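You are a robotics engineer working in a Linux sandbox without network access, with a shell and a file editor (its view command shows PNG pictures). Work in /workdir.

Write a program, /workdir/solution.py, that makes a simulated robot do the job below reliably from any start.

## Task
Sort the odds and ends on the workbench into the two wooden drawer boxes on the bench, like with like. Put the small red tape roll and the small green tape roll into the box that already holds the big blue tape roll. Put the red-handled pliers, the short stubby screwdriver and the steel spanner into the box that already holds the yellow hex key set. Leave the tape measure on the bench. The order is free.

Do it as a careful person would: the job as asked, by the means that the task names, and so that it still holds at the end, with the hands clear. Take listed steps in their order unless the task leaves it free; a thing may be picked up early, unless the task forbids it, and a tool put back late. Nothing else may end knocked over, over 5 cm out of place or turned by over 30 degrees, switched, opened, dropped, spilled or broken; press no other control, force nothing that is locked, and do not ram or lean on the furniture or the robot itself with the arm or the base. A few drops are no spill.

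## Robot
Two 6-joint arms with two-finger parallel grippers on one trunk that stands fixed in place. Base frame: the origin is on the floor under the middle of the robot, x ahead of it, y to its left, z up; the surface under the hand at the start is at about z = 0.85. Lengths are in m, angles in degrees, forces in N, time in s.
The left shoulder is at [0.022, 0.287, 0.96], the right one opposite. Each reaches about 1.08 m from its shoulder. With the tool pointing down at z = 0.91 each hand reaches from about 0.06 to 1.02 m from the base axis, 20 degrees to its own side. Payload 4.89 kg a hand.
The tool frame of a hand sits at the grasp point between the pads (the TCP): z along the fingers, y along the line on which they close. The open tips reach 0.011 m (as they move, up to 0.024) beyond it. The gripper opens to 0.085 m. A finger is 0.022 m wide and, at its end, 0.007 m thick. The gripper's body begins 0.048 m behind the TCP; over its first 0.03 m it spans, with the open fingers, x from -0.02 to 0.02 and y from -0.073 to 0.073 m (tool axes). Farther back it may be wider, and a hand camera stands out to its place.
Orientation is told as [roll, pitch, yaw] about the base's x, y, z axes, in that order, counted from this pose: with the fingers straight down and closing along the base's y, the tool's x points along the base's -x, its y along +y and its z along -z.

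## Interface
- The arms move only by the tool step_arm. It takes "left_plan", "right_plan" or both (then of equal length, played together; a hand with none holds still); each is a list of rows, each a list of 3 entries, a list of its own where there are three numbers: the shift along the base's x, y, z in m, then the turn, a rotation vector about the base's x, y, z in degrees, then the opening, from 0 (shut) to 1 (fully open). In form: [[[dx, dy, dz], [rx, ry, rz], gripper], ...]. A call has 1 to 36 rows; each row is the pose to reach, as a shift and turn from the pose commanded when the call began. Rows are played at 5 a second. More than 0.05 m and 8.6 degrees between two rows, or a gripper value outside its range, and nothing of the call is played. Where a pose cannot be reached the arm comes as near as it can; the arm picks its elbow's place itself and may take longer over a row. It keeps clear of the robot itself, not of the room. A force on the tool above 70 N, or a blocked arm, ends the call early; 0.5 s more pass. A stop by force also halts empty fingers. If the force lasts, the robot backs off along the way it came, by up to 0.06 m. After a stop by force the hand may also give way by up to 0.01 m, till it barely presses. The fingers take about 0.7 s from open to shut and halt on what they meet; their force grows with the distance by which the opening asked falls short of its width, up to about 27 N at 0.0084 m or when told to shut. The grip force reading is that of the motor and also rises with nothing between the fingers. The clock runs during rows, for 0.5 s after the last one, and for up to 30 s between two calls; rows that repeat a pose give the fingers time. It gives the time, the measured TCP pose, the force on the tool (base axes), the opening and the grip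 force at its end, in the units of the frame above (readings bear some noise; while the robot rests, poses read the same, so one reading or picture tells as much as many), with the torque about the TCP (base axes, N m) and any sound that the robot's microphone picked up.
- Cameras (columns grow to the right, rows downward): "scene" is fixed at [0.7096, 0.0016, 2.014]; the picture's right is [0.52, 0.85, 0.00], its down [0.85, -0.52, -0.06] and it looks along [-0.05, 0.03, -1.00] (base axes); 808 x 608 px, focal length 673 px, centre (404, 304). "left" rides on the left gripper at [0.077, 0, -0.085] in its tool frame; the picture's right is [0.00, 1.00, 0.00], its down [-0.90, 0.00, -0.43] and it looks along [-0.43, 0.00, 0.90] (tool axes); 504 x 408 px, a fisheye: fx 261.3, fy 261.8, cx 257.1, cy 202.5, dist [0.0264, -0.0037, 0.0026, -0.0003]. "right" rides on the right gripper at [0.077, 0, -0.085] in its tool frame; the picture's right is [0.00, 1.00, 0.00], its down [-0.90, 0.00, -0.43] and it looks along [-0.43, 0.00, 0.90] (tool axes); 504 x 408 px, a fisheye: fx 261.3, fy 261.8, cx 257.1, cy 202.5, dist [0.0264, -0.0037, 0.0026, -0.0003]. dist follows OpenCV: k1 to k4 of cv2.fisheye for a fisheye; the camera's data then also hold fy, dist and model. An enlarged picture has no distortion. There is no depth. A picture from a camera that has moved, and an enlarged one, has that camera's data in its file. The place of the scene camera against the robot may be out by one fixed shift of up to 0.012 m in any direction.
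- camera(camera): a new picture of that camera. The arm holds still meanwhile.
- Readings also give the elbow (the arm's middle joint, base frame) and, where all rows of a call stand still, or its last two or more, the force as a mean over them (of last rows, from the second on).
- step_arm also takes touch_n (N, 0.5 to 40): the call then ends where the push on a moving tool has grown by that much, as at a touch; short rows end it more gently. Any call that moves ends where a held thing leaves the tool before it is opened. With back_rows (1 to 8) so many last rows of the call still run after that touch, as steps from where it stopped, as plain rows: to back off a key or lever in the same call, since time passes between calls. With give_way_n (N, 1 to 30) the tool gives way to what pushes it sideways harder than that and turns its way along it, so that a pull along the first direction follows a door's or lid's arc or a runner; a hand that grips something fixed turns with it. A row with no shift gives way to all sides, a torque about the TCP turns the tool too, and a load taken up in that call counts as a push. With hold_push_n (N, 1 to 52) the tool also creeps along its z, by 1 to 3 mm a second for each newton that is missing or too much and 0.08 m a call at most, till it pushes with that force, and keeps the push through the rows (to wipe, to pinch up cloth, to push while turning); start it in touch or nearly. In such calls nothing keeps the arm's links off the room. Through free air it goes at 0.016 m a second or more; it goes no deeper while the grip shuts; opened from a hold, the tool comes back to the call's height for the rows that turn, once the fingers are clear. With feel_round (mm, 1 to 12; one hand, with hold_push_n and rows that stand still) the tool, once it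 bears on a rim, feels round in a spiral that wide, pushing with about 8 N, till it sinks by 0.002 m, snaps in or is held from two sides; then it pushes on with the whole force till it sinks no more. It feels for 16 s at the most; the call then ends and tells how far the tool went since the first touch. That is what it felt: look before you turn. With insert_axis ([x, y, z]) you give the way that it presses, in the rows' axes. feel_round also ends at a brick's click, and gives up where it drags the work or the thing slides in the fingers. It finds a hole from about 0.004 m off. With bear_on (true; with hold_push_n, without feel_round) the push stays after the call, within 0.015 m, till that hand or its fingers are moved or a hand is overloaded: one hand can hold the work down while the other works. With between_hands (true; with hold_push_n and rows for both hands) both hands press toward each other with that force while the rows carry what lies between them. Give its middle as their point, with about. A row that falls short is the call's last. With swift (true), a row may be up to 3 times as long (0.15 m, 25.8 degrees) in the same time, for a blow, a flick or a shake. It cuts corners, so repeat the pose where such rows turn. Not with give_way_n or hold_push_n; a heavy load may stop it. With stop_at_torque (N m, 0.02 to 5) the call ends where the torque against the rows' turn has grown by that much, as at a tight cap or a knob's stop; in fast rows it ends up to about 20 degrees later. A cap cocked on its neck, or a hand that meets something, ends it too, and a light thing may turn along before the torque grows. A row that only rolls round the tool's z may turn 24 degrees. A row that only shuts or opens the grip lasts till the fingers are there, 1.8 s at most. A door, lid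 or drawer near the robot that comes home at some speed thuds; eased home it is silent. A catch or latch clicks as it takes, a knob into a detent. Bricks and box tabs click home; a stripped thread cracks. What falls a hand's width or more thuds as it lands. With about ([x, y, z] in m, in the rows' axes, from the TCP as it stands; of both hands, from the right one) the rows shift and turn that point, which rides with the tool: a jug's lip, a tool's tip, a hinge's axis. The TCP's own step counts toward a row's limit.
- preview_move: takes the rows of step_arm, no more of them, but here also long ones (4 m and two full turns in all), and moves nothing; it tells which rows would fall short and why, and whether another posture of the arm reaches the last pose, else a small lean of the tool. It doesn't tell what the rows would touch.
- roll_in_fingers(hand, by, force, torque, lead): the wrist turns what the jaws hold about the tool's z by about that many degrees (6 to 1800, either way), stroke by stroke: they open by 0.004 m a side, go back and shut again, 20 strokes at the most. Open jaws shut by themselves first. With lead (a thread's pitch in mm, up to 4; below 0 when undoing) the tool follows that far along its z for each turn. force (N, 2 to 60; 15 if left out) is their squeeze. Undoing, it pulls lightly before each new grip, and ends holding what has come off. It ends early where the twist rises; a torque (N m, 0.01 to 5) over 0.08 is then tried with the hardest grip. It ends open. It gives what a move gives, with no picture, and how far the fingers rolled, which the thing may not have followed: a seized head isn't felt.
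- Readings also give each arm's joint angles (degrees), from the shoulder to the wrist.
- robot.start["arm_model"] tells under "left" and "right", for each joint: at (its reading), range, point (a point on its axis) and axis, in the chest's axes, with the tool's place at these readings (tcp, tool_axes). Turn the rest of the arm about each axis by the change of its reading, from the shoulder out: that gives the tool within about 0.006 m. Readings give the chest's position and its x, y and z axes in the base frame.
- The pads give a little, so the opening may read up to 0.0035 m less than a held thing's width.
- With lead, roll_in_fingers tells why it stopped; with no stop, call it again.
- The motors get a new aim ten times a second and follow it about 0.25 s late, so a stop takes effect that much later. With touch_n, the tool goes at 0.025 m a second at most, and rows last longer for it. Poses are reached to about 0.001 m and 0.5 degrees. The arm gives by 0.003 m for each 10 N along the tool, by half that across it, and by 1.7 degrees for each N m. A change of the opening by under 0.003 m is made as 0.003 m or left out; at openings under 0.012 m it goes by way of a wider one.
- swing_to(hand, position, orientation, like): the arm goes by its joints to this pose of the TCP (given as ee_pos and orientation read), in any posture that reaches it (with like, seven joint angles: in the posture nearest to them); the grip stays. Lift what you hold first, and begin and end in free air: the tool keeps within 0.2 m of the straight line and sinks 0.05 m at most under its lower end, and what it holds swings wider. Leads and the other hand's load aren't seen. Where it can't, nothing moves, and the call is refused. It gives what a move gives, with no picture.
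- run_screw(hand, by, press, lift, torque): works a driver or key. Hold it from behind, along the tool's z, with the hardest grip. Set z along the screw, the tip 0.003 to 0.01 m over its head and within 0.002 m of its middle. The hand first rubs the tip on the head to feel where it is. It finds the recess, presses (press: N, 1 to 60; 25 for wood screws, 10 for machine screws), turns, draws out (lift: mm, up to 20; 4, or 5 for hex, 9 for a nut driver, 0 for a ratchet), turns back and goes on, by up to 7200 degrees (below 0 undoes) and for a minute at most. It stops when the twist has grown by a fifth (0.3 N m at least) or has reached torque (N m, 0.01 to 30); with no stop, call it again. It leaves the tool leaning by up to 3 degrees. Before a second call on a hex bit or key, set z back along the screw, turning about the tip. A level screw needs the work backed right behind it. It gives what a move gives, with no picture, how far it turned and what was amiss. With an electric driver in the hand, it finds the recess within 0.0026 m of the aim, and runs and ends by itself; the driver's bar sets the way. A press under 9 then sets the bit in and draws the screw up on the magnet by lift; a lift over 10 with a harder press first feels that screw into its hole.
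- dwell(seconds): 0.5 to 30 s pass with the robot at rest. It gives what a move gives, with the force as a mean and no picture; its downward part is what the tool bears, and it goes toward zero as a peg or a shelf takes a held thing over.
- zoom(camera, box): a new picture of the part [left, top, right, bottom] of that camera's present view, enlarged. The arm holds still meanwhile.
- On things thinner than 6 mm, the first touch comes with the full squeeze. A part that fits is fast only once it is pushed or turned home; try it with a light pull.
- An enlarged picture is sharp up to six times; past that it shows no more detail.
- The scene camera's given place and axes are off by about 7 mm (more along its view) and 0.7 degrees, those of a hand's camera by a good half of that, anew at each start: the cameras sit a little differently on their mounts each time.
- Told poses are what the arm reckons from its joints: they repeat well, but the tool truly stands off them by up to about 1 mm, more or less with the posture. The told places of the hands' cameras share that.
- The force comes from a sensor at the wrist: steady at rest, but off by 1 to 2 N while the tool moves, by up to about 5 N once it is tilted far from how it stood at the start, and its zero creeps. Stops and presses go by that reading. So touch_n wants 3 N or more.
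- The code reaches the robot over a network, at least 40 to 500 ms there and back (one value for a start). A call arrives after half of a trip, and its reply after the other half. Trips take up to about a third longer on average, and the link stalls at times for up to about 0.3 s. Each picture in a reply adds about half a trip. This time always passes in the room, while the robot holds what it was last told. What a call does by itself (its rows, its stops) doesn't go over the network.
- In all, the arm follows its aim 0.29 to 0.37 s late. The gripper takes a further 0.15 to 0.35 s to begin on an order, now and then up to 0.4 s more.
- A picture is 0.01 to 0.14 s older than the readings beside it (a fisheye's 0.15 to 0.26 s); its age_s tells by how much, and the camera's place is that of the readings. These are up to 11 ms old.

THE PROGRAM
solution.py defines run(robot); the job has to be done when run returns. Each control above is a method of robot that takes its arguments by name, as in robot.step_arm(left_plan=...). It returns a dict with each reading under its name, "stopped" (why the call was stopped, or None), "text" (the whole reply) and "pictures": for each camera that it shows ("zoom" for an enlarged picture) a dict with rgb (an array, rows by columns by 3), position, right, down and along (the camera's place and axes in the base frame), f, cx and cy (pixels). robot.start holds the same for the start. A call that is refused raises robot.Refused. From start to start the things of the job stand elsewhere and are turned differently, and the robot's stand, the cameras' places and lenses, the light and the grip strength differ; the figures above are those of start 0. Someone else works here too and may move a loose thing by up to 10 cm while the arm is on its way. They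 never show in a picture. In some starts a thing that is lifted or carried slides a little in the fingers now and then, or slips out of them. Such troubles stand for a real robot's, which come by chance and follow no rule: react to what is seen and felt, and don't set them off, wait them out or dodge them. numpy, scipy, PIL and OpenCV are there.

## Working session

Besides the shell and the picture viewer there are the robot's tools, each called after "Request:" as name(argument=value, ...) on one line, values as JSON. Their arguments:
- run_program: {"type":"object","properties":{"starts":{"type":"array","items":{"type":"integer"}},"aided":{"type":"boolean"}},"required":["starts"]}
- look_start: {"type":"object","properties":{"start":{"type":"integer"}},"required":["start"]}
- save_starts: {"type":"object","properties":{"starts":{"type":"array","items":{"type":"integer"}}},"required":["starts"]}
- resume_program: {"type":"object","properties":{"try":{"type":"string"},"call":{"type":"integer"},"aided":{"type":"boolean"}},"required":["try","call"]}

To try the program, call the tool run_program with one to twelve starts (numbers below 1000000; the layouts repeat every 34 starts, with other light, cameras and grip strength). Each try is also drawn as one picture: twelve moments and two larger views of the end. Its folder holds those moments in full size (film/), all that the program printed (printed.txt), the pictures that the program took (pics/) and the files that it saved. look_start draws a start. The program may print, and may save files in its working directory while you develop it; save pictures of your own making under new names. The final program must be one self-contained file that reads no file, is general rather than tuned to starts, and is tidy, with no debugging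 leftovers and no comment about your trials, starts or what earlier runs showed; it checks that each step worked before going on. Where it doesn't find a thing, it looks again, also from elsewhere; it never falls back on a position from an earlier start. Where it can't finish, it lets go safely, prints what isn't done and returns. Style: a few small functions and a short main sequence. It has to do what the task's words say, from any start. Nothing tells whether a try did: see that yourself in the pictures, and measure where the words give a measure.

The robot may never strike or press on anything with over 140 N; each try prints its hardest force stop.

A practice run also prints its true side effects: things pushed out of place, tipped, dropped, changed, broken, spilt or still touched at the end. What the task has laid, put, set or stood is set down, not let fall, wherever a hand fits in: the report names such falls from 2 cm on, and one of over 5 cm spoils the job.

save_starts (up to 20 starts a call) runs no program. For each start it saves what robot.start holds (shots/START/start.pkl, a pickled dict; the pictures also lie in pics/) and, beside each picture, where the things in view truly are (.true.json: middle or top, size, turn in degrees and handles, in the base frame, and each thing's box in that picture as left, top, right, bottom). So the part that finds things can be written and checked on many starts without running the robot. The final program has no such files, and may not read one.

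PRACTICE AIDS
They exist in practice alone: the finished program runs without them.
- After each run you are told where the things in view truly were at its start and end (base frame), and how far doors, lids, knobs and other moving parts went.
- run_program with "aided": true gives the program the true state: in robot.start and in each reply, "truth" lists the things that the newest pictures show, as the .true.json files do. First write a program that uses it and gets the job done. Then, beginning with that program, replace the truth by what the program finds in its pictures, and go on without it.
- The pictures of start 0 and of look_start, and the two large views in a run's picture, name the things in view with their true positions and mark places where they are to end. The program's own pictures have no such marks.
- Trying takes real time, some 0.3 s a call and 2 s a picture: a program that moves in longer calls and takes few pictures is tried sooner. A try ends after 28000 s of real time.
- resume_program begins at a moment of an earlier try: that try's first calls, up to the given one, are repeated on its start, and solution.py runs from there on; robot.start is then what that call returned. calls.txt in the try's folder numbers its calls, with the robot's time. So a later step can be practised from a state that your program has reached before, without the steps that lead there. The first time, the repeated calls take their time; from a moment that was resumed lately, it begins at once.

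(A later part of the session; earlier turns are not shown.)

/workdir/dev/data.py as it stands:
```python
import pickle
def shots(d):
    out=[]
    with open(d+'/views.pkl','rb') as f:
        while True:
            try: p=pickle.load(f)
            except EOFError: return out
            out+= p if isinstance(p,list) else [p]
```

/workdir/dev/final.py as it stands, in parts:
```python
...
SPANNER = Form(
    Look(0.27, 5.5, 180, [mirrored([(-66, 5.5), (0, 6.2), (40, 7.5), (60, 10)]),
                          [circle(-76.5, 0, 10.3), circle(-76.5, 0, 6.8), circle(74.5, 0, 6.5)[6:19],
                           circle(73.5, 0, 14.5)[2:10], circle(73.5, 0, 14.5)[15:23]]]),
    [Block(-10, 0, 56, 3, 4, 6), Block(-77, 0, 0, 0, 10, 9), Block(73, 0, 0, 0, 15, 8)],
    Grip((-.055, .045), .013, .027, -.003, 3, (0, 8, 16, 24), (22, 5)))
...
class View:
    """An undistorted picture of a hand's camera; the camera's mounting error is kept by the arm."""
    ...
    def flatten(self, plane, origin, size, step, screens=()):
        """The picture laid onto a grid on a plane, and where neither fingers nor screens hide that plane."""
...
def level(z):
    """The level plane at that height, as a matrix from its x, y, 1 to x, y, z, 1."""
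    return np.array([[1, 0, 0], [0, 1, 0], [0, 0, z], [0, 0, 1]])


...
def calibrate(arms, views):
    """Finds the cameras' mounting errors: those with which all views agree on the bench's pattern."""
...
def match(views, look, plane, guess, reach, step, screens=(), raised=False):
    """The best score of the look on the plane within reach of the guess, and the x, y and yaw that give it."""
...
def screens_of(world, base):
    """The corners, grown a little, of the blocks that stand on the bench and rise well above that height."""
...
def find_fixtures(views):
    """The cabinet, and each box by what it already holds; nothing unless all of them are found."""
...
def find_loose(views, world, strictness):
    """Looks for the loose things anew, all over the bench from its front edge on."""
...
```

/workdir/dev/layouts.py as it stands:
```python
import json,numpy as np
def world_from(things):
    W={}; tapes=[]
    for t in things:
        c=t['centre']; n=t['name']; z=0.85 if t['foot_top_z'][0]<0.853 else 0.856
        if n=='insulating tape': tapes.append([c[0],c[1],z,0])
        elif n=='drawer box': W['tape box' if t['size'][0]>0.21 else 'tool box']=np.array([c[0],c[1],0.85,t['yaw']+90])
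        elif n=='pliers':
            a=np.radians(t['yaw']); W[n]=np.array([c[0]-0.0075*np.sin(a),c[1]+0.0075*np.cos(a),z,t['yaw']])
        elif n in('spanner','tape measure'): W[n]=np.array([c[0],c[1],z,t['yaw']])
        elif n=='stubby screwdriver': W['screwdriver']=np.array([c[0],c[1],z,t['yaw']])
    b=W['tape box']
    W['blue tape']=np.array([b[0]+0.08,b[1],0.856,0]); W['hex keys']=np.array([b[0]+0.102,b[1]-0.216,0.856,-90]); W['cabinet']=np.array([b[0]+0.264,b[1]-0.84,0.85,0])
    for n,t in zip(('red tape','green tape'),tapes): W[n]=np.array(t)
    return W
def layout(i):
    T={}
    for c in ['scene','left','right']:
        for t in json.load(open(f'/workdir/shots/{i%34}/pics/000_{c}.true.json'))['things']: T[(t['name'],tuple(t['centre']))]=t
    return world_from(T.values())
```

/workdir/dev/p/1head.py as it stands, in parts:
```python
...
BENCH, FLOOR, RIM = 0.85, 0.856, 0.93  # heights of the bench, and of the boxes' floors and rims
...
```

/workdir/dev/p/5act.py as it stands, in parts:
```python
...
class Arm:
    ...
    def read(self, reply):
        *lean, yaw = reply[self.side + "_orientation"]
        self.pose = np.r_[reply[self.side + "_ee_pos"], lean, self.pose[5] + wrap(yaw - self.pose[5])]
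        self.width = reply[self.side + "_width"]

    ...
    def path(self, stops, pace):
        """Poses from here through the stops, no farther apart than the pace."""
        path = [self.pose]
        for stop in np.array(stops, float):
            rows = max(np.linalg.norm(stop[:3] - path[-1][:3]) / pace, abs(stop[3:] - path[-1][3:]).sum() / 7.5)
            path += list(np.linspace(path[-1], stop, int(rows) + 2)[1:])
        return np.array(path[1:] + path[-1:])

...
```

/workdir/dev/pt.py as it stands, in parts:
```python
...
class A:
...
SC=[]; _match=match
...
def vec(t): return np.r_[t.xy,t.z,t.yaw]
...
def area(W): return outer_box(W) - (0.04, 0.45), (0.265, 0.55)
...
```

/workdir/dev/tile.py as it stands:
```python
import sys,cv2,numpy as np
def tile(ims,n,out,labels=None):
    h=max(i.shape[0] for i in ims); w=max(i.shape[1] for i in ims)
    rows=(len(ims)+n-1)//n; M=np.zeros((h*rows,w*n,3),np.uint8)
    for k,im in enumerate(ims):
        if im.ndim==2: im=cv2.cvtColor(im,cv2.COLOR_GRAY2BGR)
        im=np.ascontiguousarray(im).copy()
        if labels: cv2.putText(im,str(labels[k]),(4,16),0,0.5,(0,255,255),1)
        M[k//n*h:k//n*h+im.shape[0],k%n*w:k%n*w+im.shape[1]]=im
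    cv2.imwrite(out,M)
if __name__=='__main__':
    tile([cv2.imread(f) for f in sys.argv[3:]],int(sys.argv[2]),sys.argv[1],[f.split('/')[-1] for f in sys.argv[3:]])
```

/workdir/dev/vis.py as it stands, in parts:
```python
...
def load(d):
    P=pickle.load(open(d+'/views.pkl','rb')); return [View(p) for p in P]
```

Request:
run_program(starts=[20,21,22,23,24,25,26,27,28,29])

```text
start 20: the program ran to its end; ended at 841 s after 346 calls; force stops 0; side effects: none; picture: runs/020_start20/film.png
truly, at the start (base frame, m): insulating tape middle [0.568, -0.167, 0.859], turned -118.0 degrees; drawer box middle [0.831, 0.244, 0.89], turned -90.0 degrees; insulating tape middle [0.92, -0.175, 0.859], turned -168.0 degrees; pliers middle [0.625, -0.415, 0.858], turned 86.0 degrees; drawer box middle [0.833, 0.028, 0.89], turned -89.0 degrees; stubby screwdriver middle [0.718, -0.308, 0.866], turned -105.0 degrees; spanner middle [0.801, -0.249, 0.854], turned -93.0 degrees; tape measure middle [0.74, -0.44, 0.883], turned -90.0 degrees
truly, at the end (base frame, m): insulating tape middle [0.786, 0.207, 0.865], turned 144.0 degrees; drawer box middle [0.831, 0.244, 0.89], turned -90.0 degrees; insulating tape middle [0.781, 0.283, 0.865], turned -60.0 degrees; pliers middle [0.807, 0.021, 0.864], turned 3.0 degrees; drawer box middle [0.833, 0.028, 0.89], turned -89.0 degrees; stubby screwdriver middle [0.831, -0.024, 0.872], turned -174.0 degrees; spanner middle [0.789, 0.08, 0.86], turned -177.0 degrees; drawer front middle [0.453, 0.502, 0.955], turned -90.0 degrees; drawer front middle [0.473, 0.494, 0.955], turned -90.0 degrees; drawer front middle [0.577, 0.492, 0.942], turned -90.0 degrees; drawer front middle [0.634, 0.492,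 0.958], turned -90.0 degrees; cabinet door middle [0.763, 0.49, 1.035], turned -90.0 degrees
red tape: the fingers did not close on it

start 21: the program ran to its end; ended at 682 s after 295 calls; force stops 0; side effects: none; picture: runs/020_start21/film.png
truly, at the start (base frame, m): insulating tape middle [0.532, 0.121, 0.859], turned -143.0 degrees; drawer box middle [0.781, 0.344, 0.89], turned -90.0 degrees; insulating tape middle [0.837, -0.046, 0.859], turned 177.0 degrees; pliers middle [0.618, -0.412, 0.858], turned 106.0 degrees; drawer box middle [0.783, 0.128, 0.89], turned -89.0 degrees; stubby screwdriver middle [0.643, -0.172, 0.866], turned -173.0 degrees; spanner middle [0.807, -0.244, 0.854], turned 65.0 degrees; tape measure middle [0.69, -0.34, 0.883], turned -90.0 degrees
truly, at the end (base frame, m): insulating tape middle [0.728, 0.308, 0.865], turned 157.0 degrees; drawer box middle [0.781, 0.344, 0.89], turned -90.0 degrees; insulating tape middle [0.73, 0.388, 0.865], turned -120.0 degrees; pliers middle [0.756, 0.119, 0.864], turned 0.0 degrees; drawer box middle [0.783, 0.128, 0.89], turned -89.0 degrees; stubby screwdriver middle [0.792, 0.08, 0.872], turned -175.0 degrees; spanner middle [0.752, 0.181, 0.86], turned 2.0 degrees; drawer front middle [0.423, 0.594, 0.955], turned -90.0 degrees; drawer front middle [0.403, 0.602, 0.955], turned -90.0 degrees; drawer front middle [0.527, 0.592, 0.942], turned -90.0 degrees; drawer front middle [0.584, 0.592, 0.958], turned -90.0 degrees; cabinet door middle [0.713, 0.59, 1.035], turned -90.0 degrees

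start 22: the program ran to its end; ended at 882 s after 411 calls; force stops 0; side effects: none; picture: runs/020_start22/film.png
truly, at the start (base frame, m): insulating tape middle [0.682, -0.161, 0.859], turned -69.0 degrees; drawer box middle [0.831, 0.244, 0.89], turned -90.0 degrees; insulating tape middle [0.684, -0.274, 0.859], turned 5.0 degrees; pliers middle [0.614, -0.505, 0.858], turned -138.0 degrees; drawer box middle [0.833, 0.028, 0.89], turned -89.0 degrees; stubby screwdriver middle [0.744, -0.358, 0.866], turned -14.0 degrees; spanner middle [0.87, -0.332, 0.854], turned -70.0 degrees
truly, at the end (base frame, m): insulating tape middle [0.782, 0.208, 0.865], turned -154.0 degrees; drawer box middle [0.831, 0.244, 0.89], turned -90.0 degrees; insulating tape middle [0.774, 0.285, 0.865], turned -133.0 degrees; pliers middle [0.797, 0.041, 0.864], turned 177.0 degrees; drawer box middle [0.833, 0.028, 0.89], turned -89.0 degrees; stubby screwdriver middle [0.777, -0.021, 0.872], turned -4.0 degrees; spanner middle [0.804, 0.086, 0.86], turned 3.0 degrees; drawer front middle [0.453, 0.502, 0.955], turned -90.0 degrees; drawer front middle [0.473, 0.494, 0.955], turned -90.0 degrees; drawer front middle [0.577, 0.492, 0.942], turned -90.0 degrees; drawer front middle [0.634, 0.492, 0.958], turned -90.0 degrees; cabinet door middle [0.763, 0.49, 1.035], turned -90.0 degrees

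start 23: the program ran to its end; ended at 990 s after 342 calls; force stops 0; side effects: none; picture: runs/020_start23/film.png
truly, at the start (base frame, m): insulating tape middle [0.523, -0.002, 0.859], turned 93.0 degrees; drawer box middle [0.781, 0.294, 0.89], turned -90.0 degrees; insulating tape middle [0.594, -0.147, 0.859], turned -166.0 degrees; pliers middle [0.562, -0.304, 0.858], turned 134.0 degrees; drawer box middle [0.783, 0.078, 0.89], turned -89.0 degrees; stubby screwdriver middle [0.747, -0.406, 0.866], turned 95.0 degrees; spanner middle [0.67, -0.207, 0.854], turned 90.0 degrees; tape measure middle [0.69, -0.39, 0.883], turned -90.0 degrees
truly, at the end (base frame, m): insulating tape middle [0.724, 0.26, 0.865], turned -3.0 degrees; drawer box middle [0.781, 0.294, 0.89], turned -90.0 degrees; insulating tape middle [0.727, 0.336, 0.865], turned 81.0 degrees; pliers middle [0.739, 0.083, 0.864], turned -180.0 degrees; drawer box middle [0.783, 0.078, 0.89], turned -89.0 degrees; stubby screwdriver middle [0.719, 0.015, 0.872], turned -16.0 degrees; spanner middle [0.739, 0.132, 0.86], turned -179.0 degrees; drawer front middle [0.423, 0.544, 0.955], turned -90.0 degrees; drawer front middle [0.403, 0.552, 0.955], turned -90.0 degrees; drawer front middle [0.527, 0.542, 0.942], turned -90.0 degrees; drawer front middle [0.584, 0.542, 0.958], turned -90.0 degrees; cabinet door middle [0.713, 0.54, 1.035], turned -90.0 degrees; cabinet door middle [0.732, 0.546, 1.036], turned -90.0 degrees
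red tape: the fingers did not get down beside it

start 24: the program ran to its end; ended at 877 s after 343 calls; force stops 0; side effects: none; picture: runs/020_start24/film.png
truly, at the start (base frame, m): insulating tape middle [0.565, -0.144, 0.859], turned -86.0 degrees; drawer box middle [0.831, 0.294, 0.89], turned -90.0 degrees; insulating tape middle [0.946, -0.101, 0.859], turned 90.0 degrees; pliers middle [0.615, -0.388, 0.858], turned -10.0 degrees; drawer box middle [0.833, 0.078, 0.89], turned -89.0 degrees; stubby screwdriver middle [0.731, -0.264, 0.866], turned -171.0 degrees; spanner middle [0.871, -0.248, 0.854], turned 87.0 degrees; tape measure middle [0.74, -0.39, 0.883], turned -90.0 degrees; drawer front middle [0.473, 0.544, 0.955], turned -90.0 degrees; drawer front middle [0.577, 0.542, 0.942], turned -90.0 degrees; drawer front middle [0.634, 0.542, 0.958], turned -90.0 degrees; drawer front middle [0.453, 0.552, 0.955], turned -90.0 degrees
truly, at the end (base frame, m): insulating tape middle [0.784, 0.255, 0.865], turned 169.0 degrees; drawer box middle [0.831, 0.294, 0.89], turned -90.0 degrees; insulating tape middle [0.792, 0.338, 0.865], turned 153.0 degrees; pliers middle [0.798, 0.069, 0.864], turned 2.0 degrees; drawer box middle [0.833, 0.078, 0.89], turned -89.0 degrees; stubby screwdriver middle [0.84, 0.028, 0.872], turned -177.0 degrees; spanner middle [0.79, 0.132, 0.86], turned -178.0 degrees; drawer front middle [0.473, 0.544, 0.955], turned -90.0 degrees; drawer front middle [0.453, 0.552, 0.955], turned -90.0 degrees; drawer front middle [0.577, 0.542, 0.942], turned -90.0 degrees; drawer front middle [0.634, 0.542, 0.958], turned -90.0 degrees
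red tape: the fingers did not get down beside it

start 25: the program ran to its end; ended at 927 s after 347 calls; force stops 0; side effects: none; picture: runs/020_start25/film.png
truly, at the start (base frame, m): insulating tape middle [0.519, -0.069, 0.859], turned 36.0 degrees; drawer box middle [0.781, 0.294, 0.89], turned -90.0 degrees; insulating tape middle [0.731, -0.296, 0.859], turned -161.0 degrees; pliers middle [0.576, -0.298, 0.858], turned -96.0 degrees; drawer box middle [0.783, 0.078, 0.89], turned -89.0 degrees; stubby screwdriver middle [0.602, -0.467, 0.866], turned 145.0 degrees; spanner middle [0.809, -0.214, 0.854], turned -88.0 degrees; tape measure middle [0.69, -0.39, 0.883], turned -90.0 degrees
truly, at the end (base frame, m): insulating tape middle [0.723, 0.254, 0.865], turned -55.0 degrees; drawer box middle [0.781, 0.294, 0.89], turned -90.0 degrees; insulating tape middle [0.727, 0.332, 0.865], turned 26.0 degrees; pliers middle [0.741, 0.086, 0.864], turned 177.0 degrees; drawer box middle [0.783, 0.078, 0.89], turned -89.0 degrees; stubby screwdriver middle [0.714, 0.024, 0.872], turned -5.0 degrees; spanner middle [0.739, 0.134, 0.86], turned -3.0 degrees; drawer front middle [0.423, 0.544, 0.955], turned -90.0 degrees; drawer front middle [0.403, 0.552, 0.955], turned -90.0 degrees; drawer front middle [0.526, 0.542, 0.942], turned -90.0 degrees; drawer front middle [0.584, 0.542, 0.958], turned -90.0 degrees; cabinet door middle [0.713, 0.54, 1.035], turned -90.0 degrees; cabinet door middle [0.732, 0.546, 1.036], turned -90.0 degrees; tape measure middle [0.69, -0.39, 0.883], turned -90.0 degrees
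screwdriver: the fingers did not close on it

start 26: the program ran to its end; ended at 852 s after 338 calls; force stops 0; side effects: none; picture: runs/020_start26/film.png
truly, at the start (base frame, m): insulating tape middle [0.48, -0.203, 0.859], turned 12.0 degrees; drawer box middle [0.781, 0.344, 0.89], turned -90.0 degrees; insulating tape middle [0.717, -0.057, 0.859], turned -153.0 degrees; pliers middle [0.567, -0.328, 0.858], turned -45.0 degrees; drawer box middle [0.783, 0.128, 0.89], turned -89.0 degrees; stubby screwdriver middle [0.787, -0.304, 0.866], turned -19.0 degrees; spanner middle [0.816, -0.161, 0.854], turned -109.0 degrees; tape measure middle [0.69, -0.34, 0.883], turned -90.0 degrees
truly, at the end (base frame, m): insulating tape middle [0.731, 0.309, 0.865], turned -77.0 degrees; drawer box middle [0.781, 0.344, 0.89], turned -90.0 degrees; insulating tape middle [0.733, 0.386, 0.865], turned -131.0 degrees; pliers middle [0.755, 0.128, 0.864], turned 1.0 degrees; drawer box middle [0.783, 0.128, 0.89], turned -89.0 degrees; stubby screwdriver middle [0.71, 0.079, 0.872], turned 0.0 degrees; spanner middle [0.759, 0.185, 0.86], turned -174.0 degrees; drawer front middle [0.423, 0.594, 0.955], turned -90.0 degrees; drawer front middle [0.403, 0.602, 0.955], turned -90.0 degrees; drawer front middle [0.527, 0.592, 0.942], turned -90.0 degrees; drawer front middle [0.584, 0.592, 0.958], turned -90.0 degrees; cabinet door middle [0.713, 0.59, 1.035], turned -90.0 degrees
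spanner: the fingers did not get down beside it

start 27: the program ran to its end; ended at 1123 s after 446 calls; force stops 0; side effects: none; picture: runs/020_start27/film.png
truly, at the start (base frame, m): insulating tape middle [0.499, 0.089, 0.859], turned 73.0 degrees; drawer box middle [0.781, 0.294, 0.89], turned -90.0 degrees; insulating tape middle [0.927, -0.088, 0.859], turned 93.0 degrees; pliers middle [0.599, -0.318, 0.858], turned -83.0 degrees; drawer box middle [0.783, 0.078, 0.89], turned -89.0 degrees; stubby screwdriver middle [0.778, -0.261, 0.866], turned -82.0 degrees; spanner middle [0.824, -0.431, 0.854], turned 89.0 degrees; tape measure middle [0.69, -0.39, 0.883], turned -90.0 degrees; hex key set middle [0.883, 0.078, 0.87], turned -90.0 degrees
truly, at the end (base frame, m): insulating tape middle [0.727, 0.258, 0.865], turned -68.0 degrees; drawer box middle [0.781, 0.294, 0.89], turned -90.0 degrees; insulating tape middle [0.732, 0.33, 0.865], turned 117.0 degrees; pliers middle [0.747, 0.088, 0.864], turned 179.0 degrees; drawer box middle [0.783, 0.078, 0.89], turned -89.0 degrees; stubby screwdriver middle [0.7, 0.034, 0.868], turned -10.0 degrees; spanner middle [0.754, 0.133, 0.86], turned -177.0 degrees; drawer front middle [0.423, 0.544, 0.955], turned -90.0 degrees; drawer front middle [0.403, 0.552, 0.955], turned -90.0 degrees; drawer front middle [0.527, 0.542, 0.942], turned -90.0 degrees; drawer front middle [0.584, 0.542, 0.958], turned -90.0 degrees; cabinet door middle [0.713, 0.54, 1.035], turned -90.0 degrees; cabinet door middle [0.732, 0.546, 1.036], turned -90.0 degrees
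red tape: stopped in row 6 (right hand): the held thing left the tool; the commanded pose is now the measured one
screwdriver: stopped in row 12 (right hand): the held thing left the tool; the commanded pose is now the measured one
spanner: stopped in row 5 (right hand): the held thing left the tool; the commanded pose is now the measured one

start 28: the program ran to its end; ended at 733 s after 295 calls; force stops 0; side effects: none; picture: runs/020_start28/film.png
truly, at the start (base frame, m): insulating tape middle [0.495, -0.029, 0.859], turned -34.0 degrees; drawer box middle [0.781, 0.294, 0.89], turned -90.0 degrees; insulating tape middle [0.874, -0.091, 0.859], turned 119.0 degrees; pliers middle [0.575, -0.243, 0.858], turned -67.0 degrees; drawer box middle [0.783, 0.078, 0.89], turned -89.0 degrees; stubby screwdriver middle [0.677, -0.277, 0.866], turned 109.0 degrees; spanner middle [0.816, -0.265, 0.854], turned -113.0 degrees; tape measure middle [0.69, -0.39, 0.883], turned -90.0 degrees
truly, at the end (base frame, m): insulating tape middle [0.726, 0.258, 0.865], turned -132.0 degrees; drawer box middle [0.781, 0.294, 0.89], turned -90.0 degrees; insulating tape middle [0.73, 0.339, 0.865], turned -179.0 degrees; pliers middle [0.751, 0.085, 0.864], turned -176.0 degrees; drawer box middle [0.783, 0.078, 0.89], turned -89.0 degrees; stubby screwdriver middle [0.706, 0.026, 0.872], turned 5.0 degrees; spanner middle [0.753, 0.132, 0.86], turned -173.0 degrees; drawer front middle [0.423, 0.544, 0.955], turned -90.0 degrees; drawer front middle [0.403, 0.552, 0.955], turned -90.0 degrees; drawer front middle [0.526, 0.542, 0.942], turned -90.0 degrees; drawer front middle [0.584, 0.542, 0.958], turned -90.0 degrees; cabinet door middle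 [0.713, 0.54, 1.035], turned -90.0 degrees; cabinet door middle [0.732, 0.546, 1.036], turned -90.0 degrees

start 29: the program ran to its end; ended at 676 s after 297 calls; force stops 0; side effects: none; picture: runs/020_start29/film.png
truly, at the start (base frame, m): insulating tape middle [0.552, 0.128, 0.859], turned -64.0 degrees; drawer box middle [0.781, 0.294, 0.89], turned -90.0 degrees; insulating tape middle [0.516, -0.091, 0.859], turned 130.0 degrees; pliers middle [0.583, -0.303, 0.858], turned -60.0 degrees; drawer box middle [0.783, 0.078, 0.89], turned -89.0 degrees; stubby screwdriver middle [0.588, -0.434, 0.866], turned -21.0 degrees; spanner middle [0.806, -0.306, 0.854], turned 95.0 degrees; tape measure middle [0.69, -0.39, 0.883], turned -90.0 degrees
truly, at the end (base frame, m): insulating tape middle [0.727, 0.253, 0.865], turned -168.0 degrees; drawer box middle [0.781, 0.294, 0.89], turned -90.0 degrees; insulating tape middle [0.73, 0.333, 0.865], turned 20.0 degrees; pliers middle [0.756, 0.073, 0.864], turned 0.0 degrees; drawer box middle [0.783, 0.078, 0.89], turned -89.0 degrees; stubby screwdriver middle [0.704, 0.025, 0.872], turned -3.0 degrees; spanner middle [0.742, 0.132, 0.86], turned -178.0 degrees; drawer front middle [0.423, 0.544, 0.955], turned -90.0 degrees; drawer front middle [0.403, 0.552, 0.955], turned -90.0 degrees; drawer front middle [0.527, 0.542, 0.942], turned -90.0 degrees; drawer front middle [0.584, 0.542, 0.958], turned -90.0 degrees; cabinet door middle [0.713, 0.54, 1.035], turned -90.0 degrees; cabinet door middle [0.732, 0.546, 1.036], turned -90.0 degrees
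```

View /workdir/runs/020_start22/film.png

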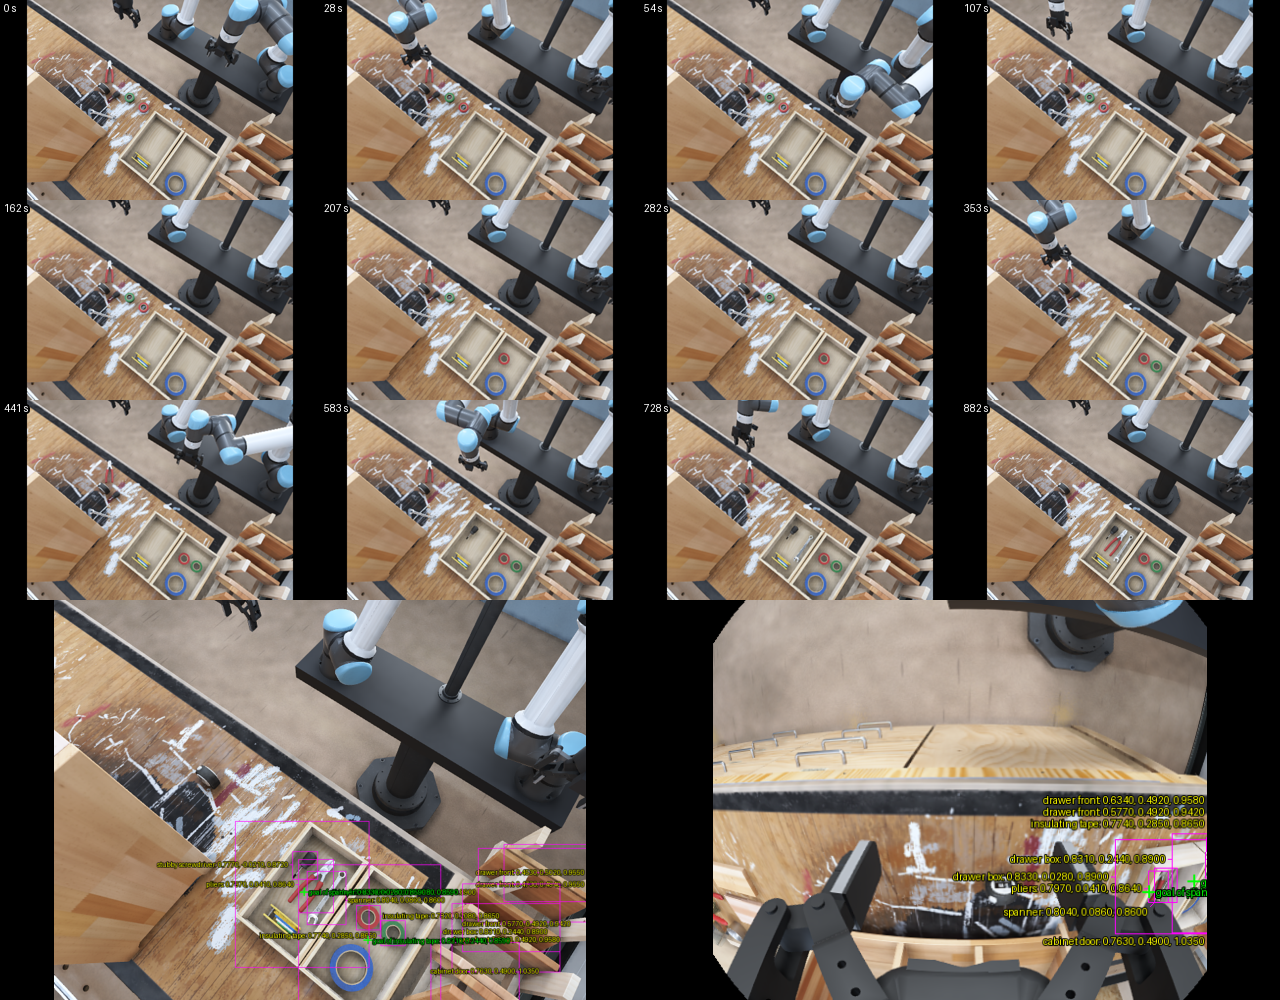

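```bash
cd /workdir/runs && ls 020_start22/film 020_start22/pics | head -30; python3 - <<'E'
import re,itertools
for s in (22,23,24,26):
    L=[l.split()[-1] for l in open(f'020_start{s}/calls.txt') if l.strip()]
    z=[i for i,c in enumerate(L) if c=='zoom']; g=[]; 
    for i in z:
        if g and i-g[-1][-1]<=7: g[-1].append(i)
        else: g.append([i])
    print(s,[(x[0],len(x)) for x in g])
E
```

```text
020_start22/film:
00_0s.png
01_28s.png
02_54s.png
03_107s.png
04_162s.png
05_207s.png
06_282s.png
07_353s.png
08_441s.png
09_583s.png
10_728s.png
11_882s.png

020_start22/pics:
000_left.json
000_left.png
000_right.json
000_right.png
000_scene.json
000_scene.png
005_zoom.json
005_zoom.png
007_zoom.json
007_zoom.png
009_zoom.json
009_zoom.png
012_zoom.json
012_zoom.png
014_zoom.json
22 [(3, 36), (93, 18), (145, 36), (234, 36), (323, 18), (374, 18)]
23 [(3, 18), (47, 18), (99, 18), (151, 18), (203, 18), (254, 18), (305, 18)]
24 [(3, 18), (47, 18), (97, 18), (152, 18), (203, 18), (255, 18), (306, 18)]
26 [(3, 18), (53, 18), (103, 18), (154, 18), (199, 18), (250, 18), (301, 18)]
```

```bash
cd /workdir/dev && cat ../runs/020_start22/pics/005_zoom.json | head -c 600; cat > t10.py <<'E'
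exec(open('/workdir/dev/pt.py').read())
from PIL import Image
def loadpics(d):
    arms={'left':A(),'right':A()}; G=[]; last=-99
    for f in sorted(glob.glob(f'/workdir/runs/{d}/pics/*_zoom.json'),key=lambda f:int(os.path.basename(f).split('_')[0])):
        n=int(os.path.basename(f).split('_')[0]); p=json.load(open(f)); p['rgb']=np.array(Image.open(f[:-4]+'png').convert('RGB'))
        if n-last>7: G.append([])
        last=n; G[-1].append(View(arms['right' if len(G[-1])%18<10 else 'left'],p))
    return G,arms
if __name__=='__main__':
  for d in sys.argv[1:]:
    G,arms=loadpics(d); calibrate(arms,G[0][:18]); SC.clear(); W=find_fixtures(G[0][:18]); print(d,'fix',SC)
    _f=find
    def find(v,w,n,*a):
        SC.clear(); _f(v,w,n,*a); t=w.get(n); print('   ',n,t and vec(t),SC)
    for g in G[:3]:
        for k,s in ((18,1),(36,.6))[:len(g)//18]:
            print(' views',k); find_loose(g[:k],W,s)
    find=_f
E
python t10.py 020_start22
```

```text
{"position": [0.3678, -0.5804, 1.1674], "right": [-0.0022, 1.0, 0.0013], "down": [0.7932, 0.001, 0.6089], "along": [0.6089, 0.0023, -0.7932], "f": 431.8, "cx": 252.1, "cy": 314.3, "age_s": 0.216}020_start22 fix [0.81, 0.62, 0.41, 0.36, 0.59, 0.4, 0.42, 0.33, 0.8, 0.67]
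 views 18
    tape measure [  0.74   -0.44    0.85  -87.714] [0.56, 0.59]
    red tape [ 0.681 -0.161  0.85   0.   ] [0.73, 0.67]
    green tape [ 0.683 -0.273  0.85   0.   ] [0.72, 0.63]
    pliers [   0.618   -0.512    0.85  -137.288] [0.68, 0.53]
    spanner None [0.25]
    screwdriver [  0.739  -0.357   0.85  -14.25 ] [0.45, 0.39]
 views 36
    tape measure [  0.74   -0.44    0.85  -87.714] [0.55, 0.58]
    red tape [ 0.681 -0.161  0.85   0.   ] [0.73, 0.66]
    green tape [ 0.683 -0.273  0.85   0.   ] [0.71, 0.63]
    pliers [   0.619   -0.511    0.85  -137.288] [0.7, 0.53]
    spanner [  0.869  -0.333   0.85  -71.379] [0.24, 0.26]
    screwdriver [  0.743  -0.358   0.85  -13.875] [0.44, 0.38]
 views 18
    tape measure [  0.74   -0.44    0.85  -87.714] [0.57, 0.6]
    red tape [0.78  0.209 0.856 0.   ] [0.63, 0.58]
    green tape [ 0.683 -0.273  0.85   0.   ] [0.72, 0.63]
    pliers [   0.618   -0.512    0.85  -137.288] [0.67, 0.52]
    spanner [  0.869  -0.333   0.85  -71.379] [0.27, 0.27]
    screwdriver [  0.739  -0.357   0.85  -13.875] [0.46, 0.4]
 views 18
    tape measure [  0.74   -0.44    0.85  -87.714] [0.56, 0.59]
    red tape [0.78  0.209 0.856 0.   ] [0.61, 0.57]
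    green tape [0.772 0.286 0.856 0.   ] [0.68, 0.58]
    pliers [   0.618   -0.512    0.85  -137.288] [0.67, 0.52]
    spanner None [0.23]
    screwdriver [  0.743  -0.358   0.85  -14.25 ] [0.45, 0.39]
 views 36
    tape measure [  0.74   -0.44    0.85  -87.714] [0.55, 0.58]
    red tape [0.78  0.209 0.856 0.   ] [0.63, 0.57]
    green tape [0.772 0.286 0.856 0.   ] [0.66, 0.58]
    pliers [   0.619   -0.511    0.85  -137.288] [0.7, 0.52]
    spanner [  0.869  -0.334   0.85  -72.379] [0.24, 0.26]
    screwdriver [  0.743  -0.358   0.85  -13.875] [0.44, 0.38]
```

```bash
cd /workdir/dev && cat > t11.py <<'E'
__name__='x'; exec(open('/workdir/dev/t10.py').read())
G,arms=loadpics('020_start22'); calibrate(arms,G[0][:18]); W=find_fixtures(G[0][:18]); find_loose(G[0],W,.6)
ar=area(W); f=SPANNER
for U in (G[0][:18],G[0],G[2][:18],G[2]):
    K={k:t for k,t in W.items() if k not in('spanner','screwdriver')}
    print('true',match(U,f.look,level(.8555),(*ar[0],0),(*ar[1],180),.003,screens_of(K,BENCH),True))
    K['spanner']=W['spanner']
    print('false',match(U,f.look,level(.8555),(*ar[0],0),(*ar[1],180),.003,screens_of(K,BENCH),True))
K={k:t for k,t in W.items() if k not in('spanner','screwdriver')}
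T=[]
for v in G[0][:18]:
    rgb,seen=v.flatten(level(.8555),(0.78,-.45),(260,330),.0007,screens_of(K,BENCH))
    if seen.mean()>.25: T.append((rgb*(.35+.65*seen[...,None])).astype('u1'))
T=T[:8]+[0*T[0]]*(8-len(T[:8]))
Image.fromarray(np.vstack([np.hstack(T[:4]),np.hstack(T[4:])])).save('/tmp/a.png')
E
python t11.py
```

```text
true (0.25242179336947956, (np.float64(0.8689999999999999), np.float64(-0.332), np.float64(-71.37931034482759)))
false (0.10097446679277687, (np.float64(0.728), np.float64(-0.368), np.float64(173.79310344827587)))
true (0.24032174824304725, (np.float64(0.8689999999999999), np.float64(-0.332), np.float64(-71.37931034482759)))
false (0.10278062975781296, (np.float64(0.728), np.float64(-0.368), np.float64(173.79310344827587)))
true (0.23233772806189348, (np.float64(0.8689999999999999), np.float64(-0.332), np.float64(-71.37931034482759)))
false (0.11690669191695537, (np.float64(0.818), np.float64(0.21999999999999997), np.float64(121.0344827586207)))
true (0.2433137624376158, (np.float64(0.8689999999999999), np.float64(-0.332), np.float64(-71.37931034482759)))
false (0.1196222575928654, (np.float64(0.818), np.float64(0.21999999999999997), np.float64(117.9310344827586)))
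```

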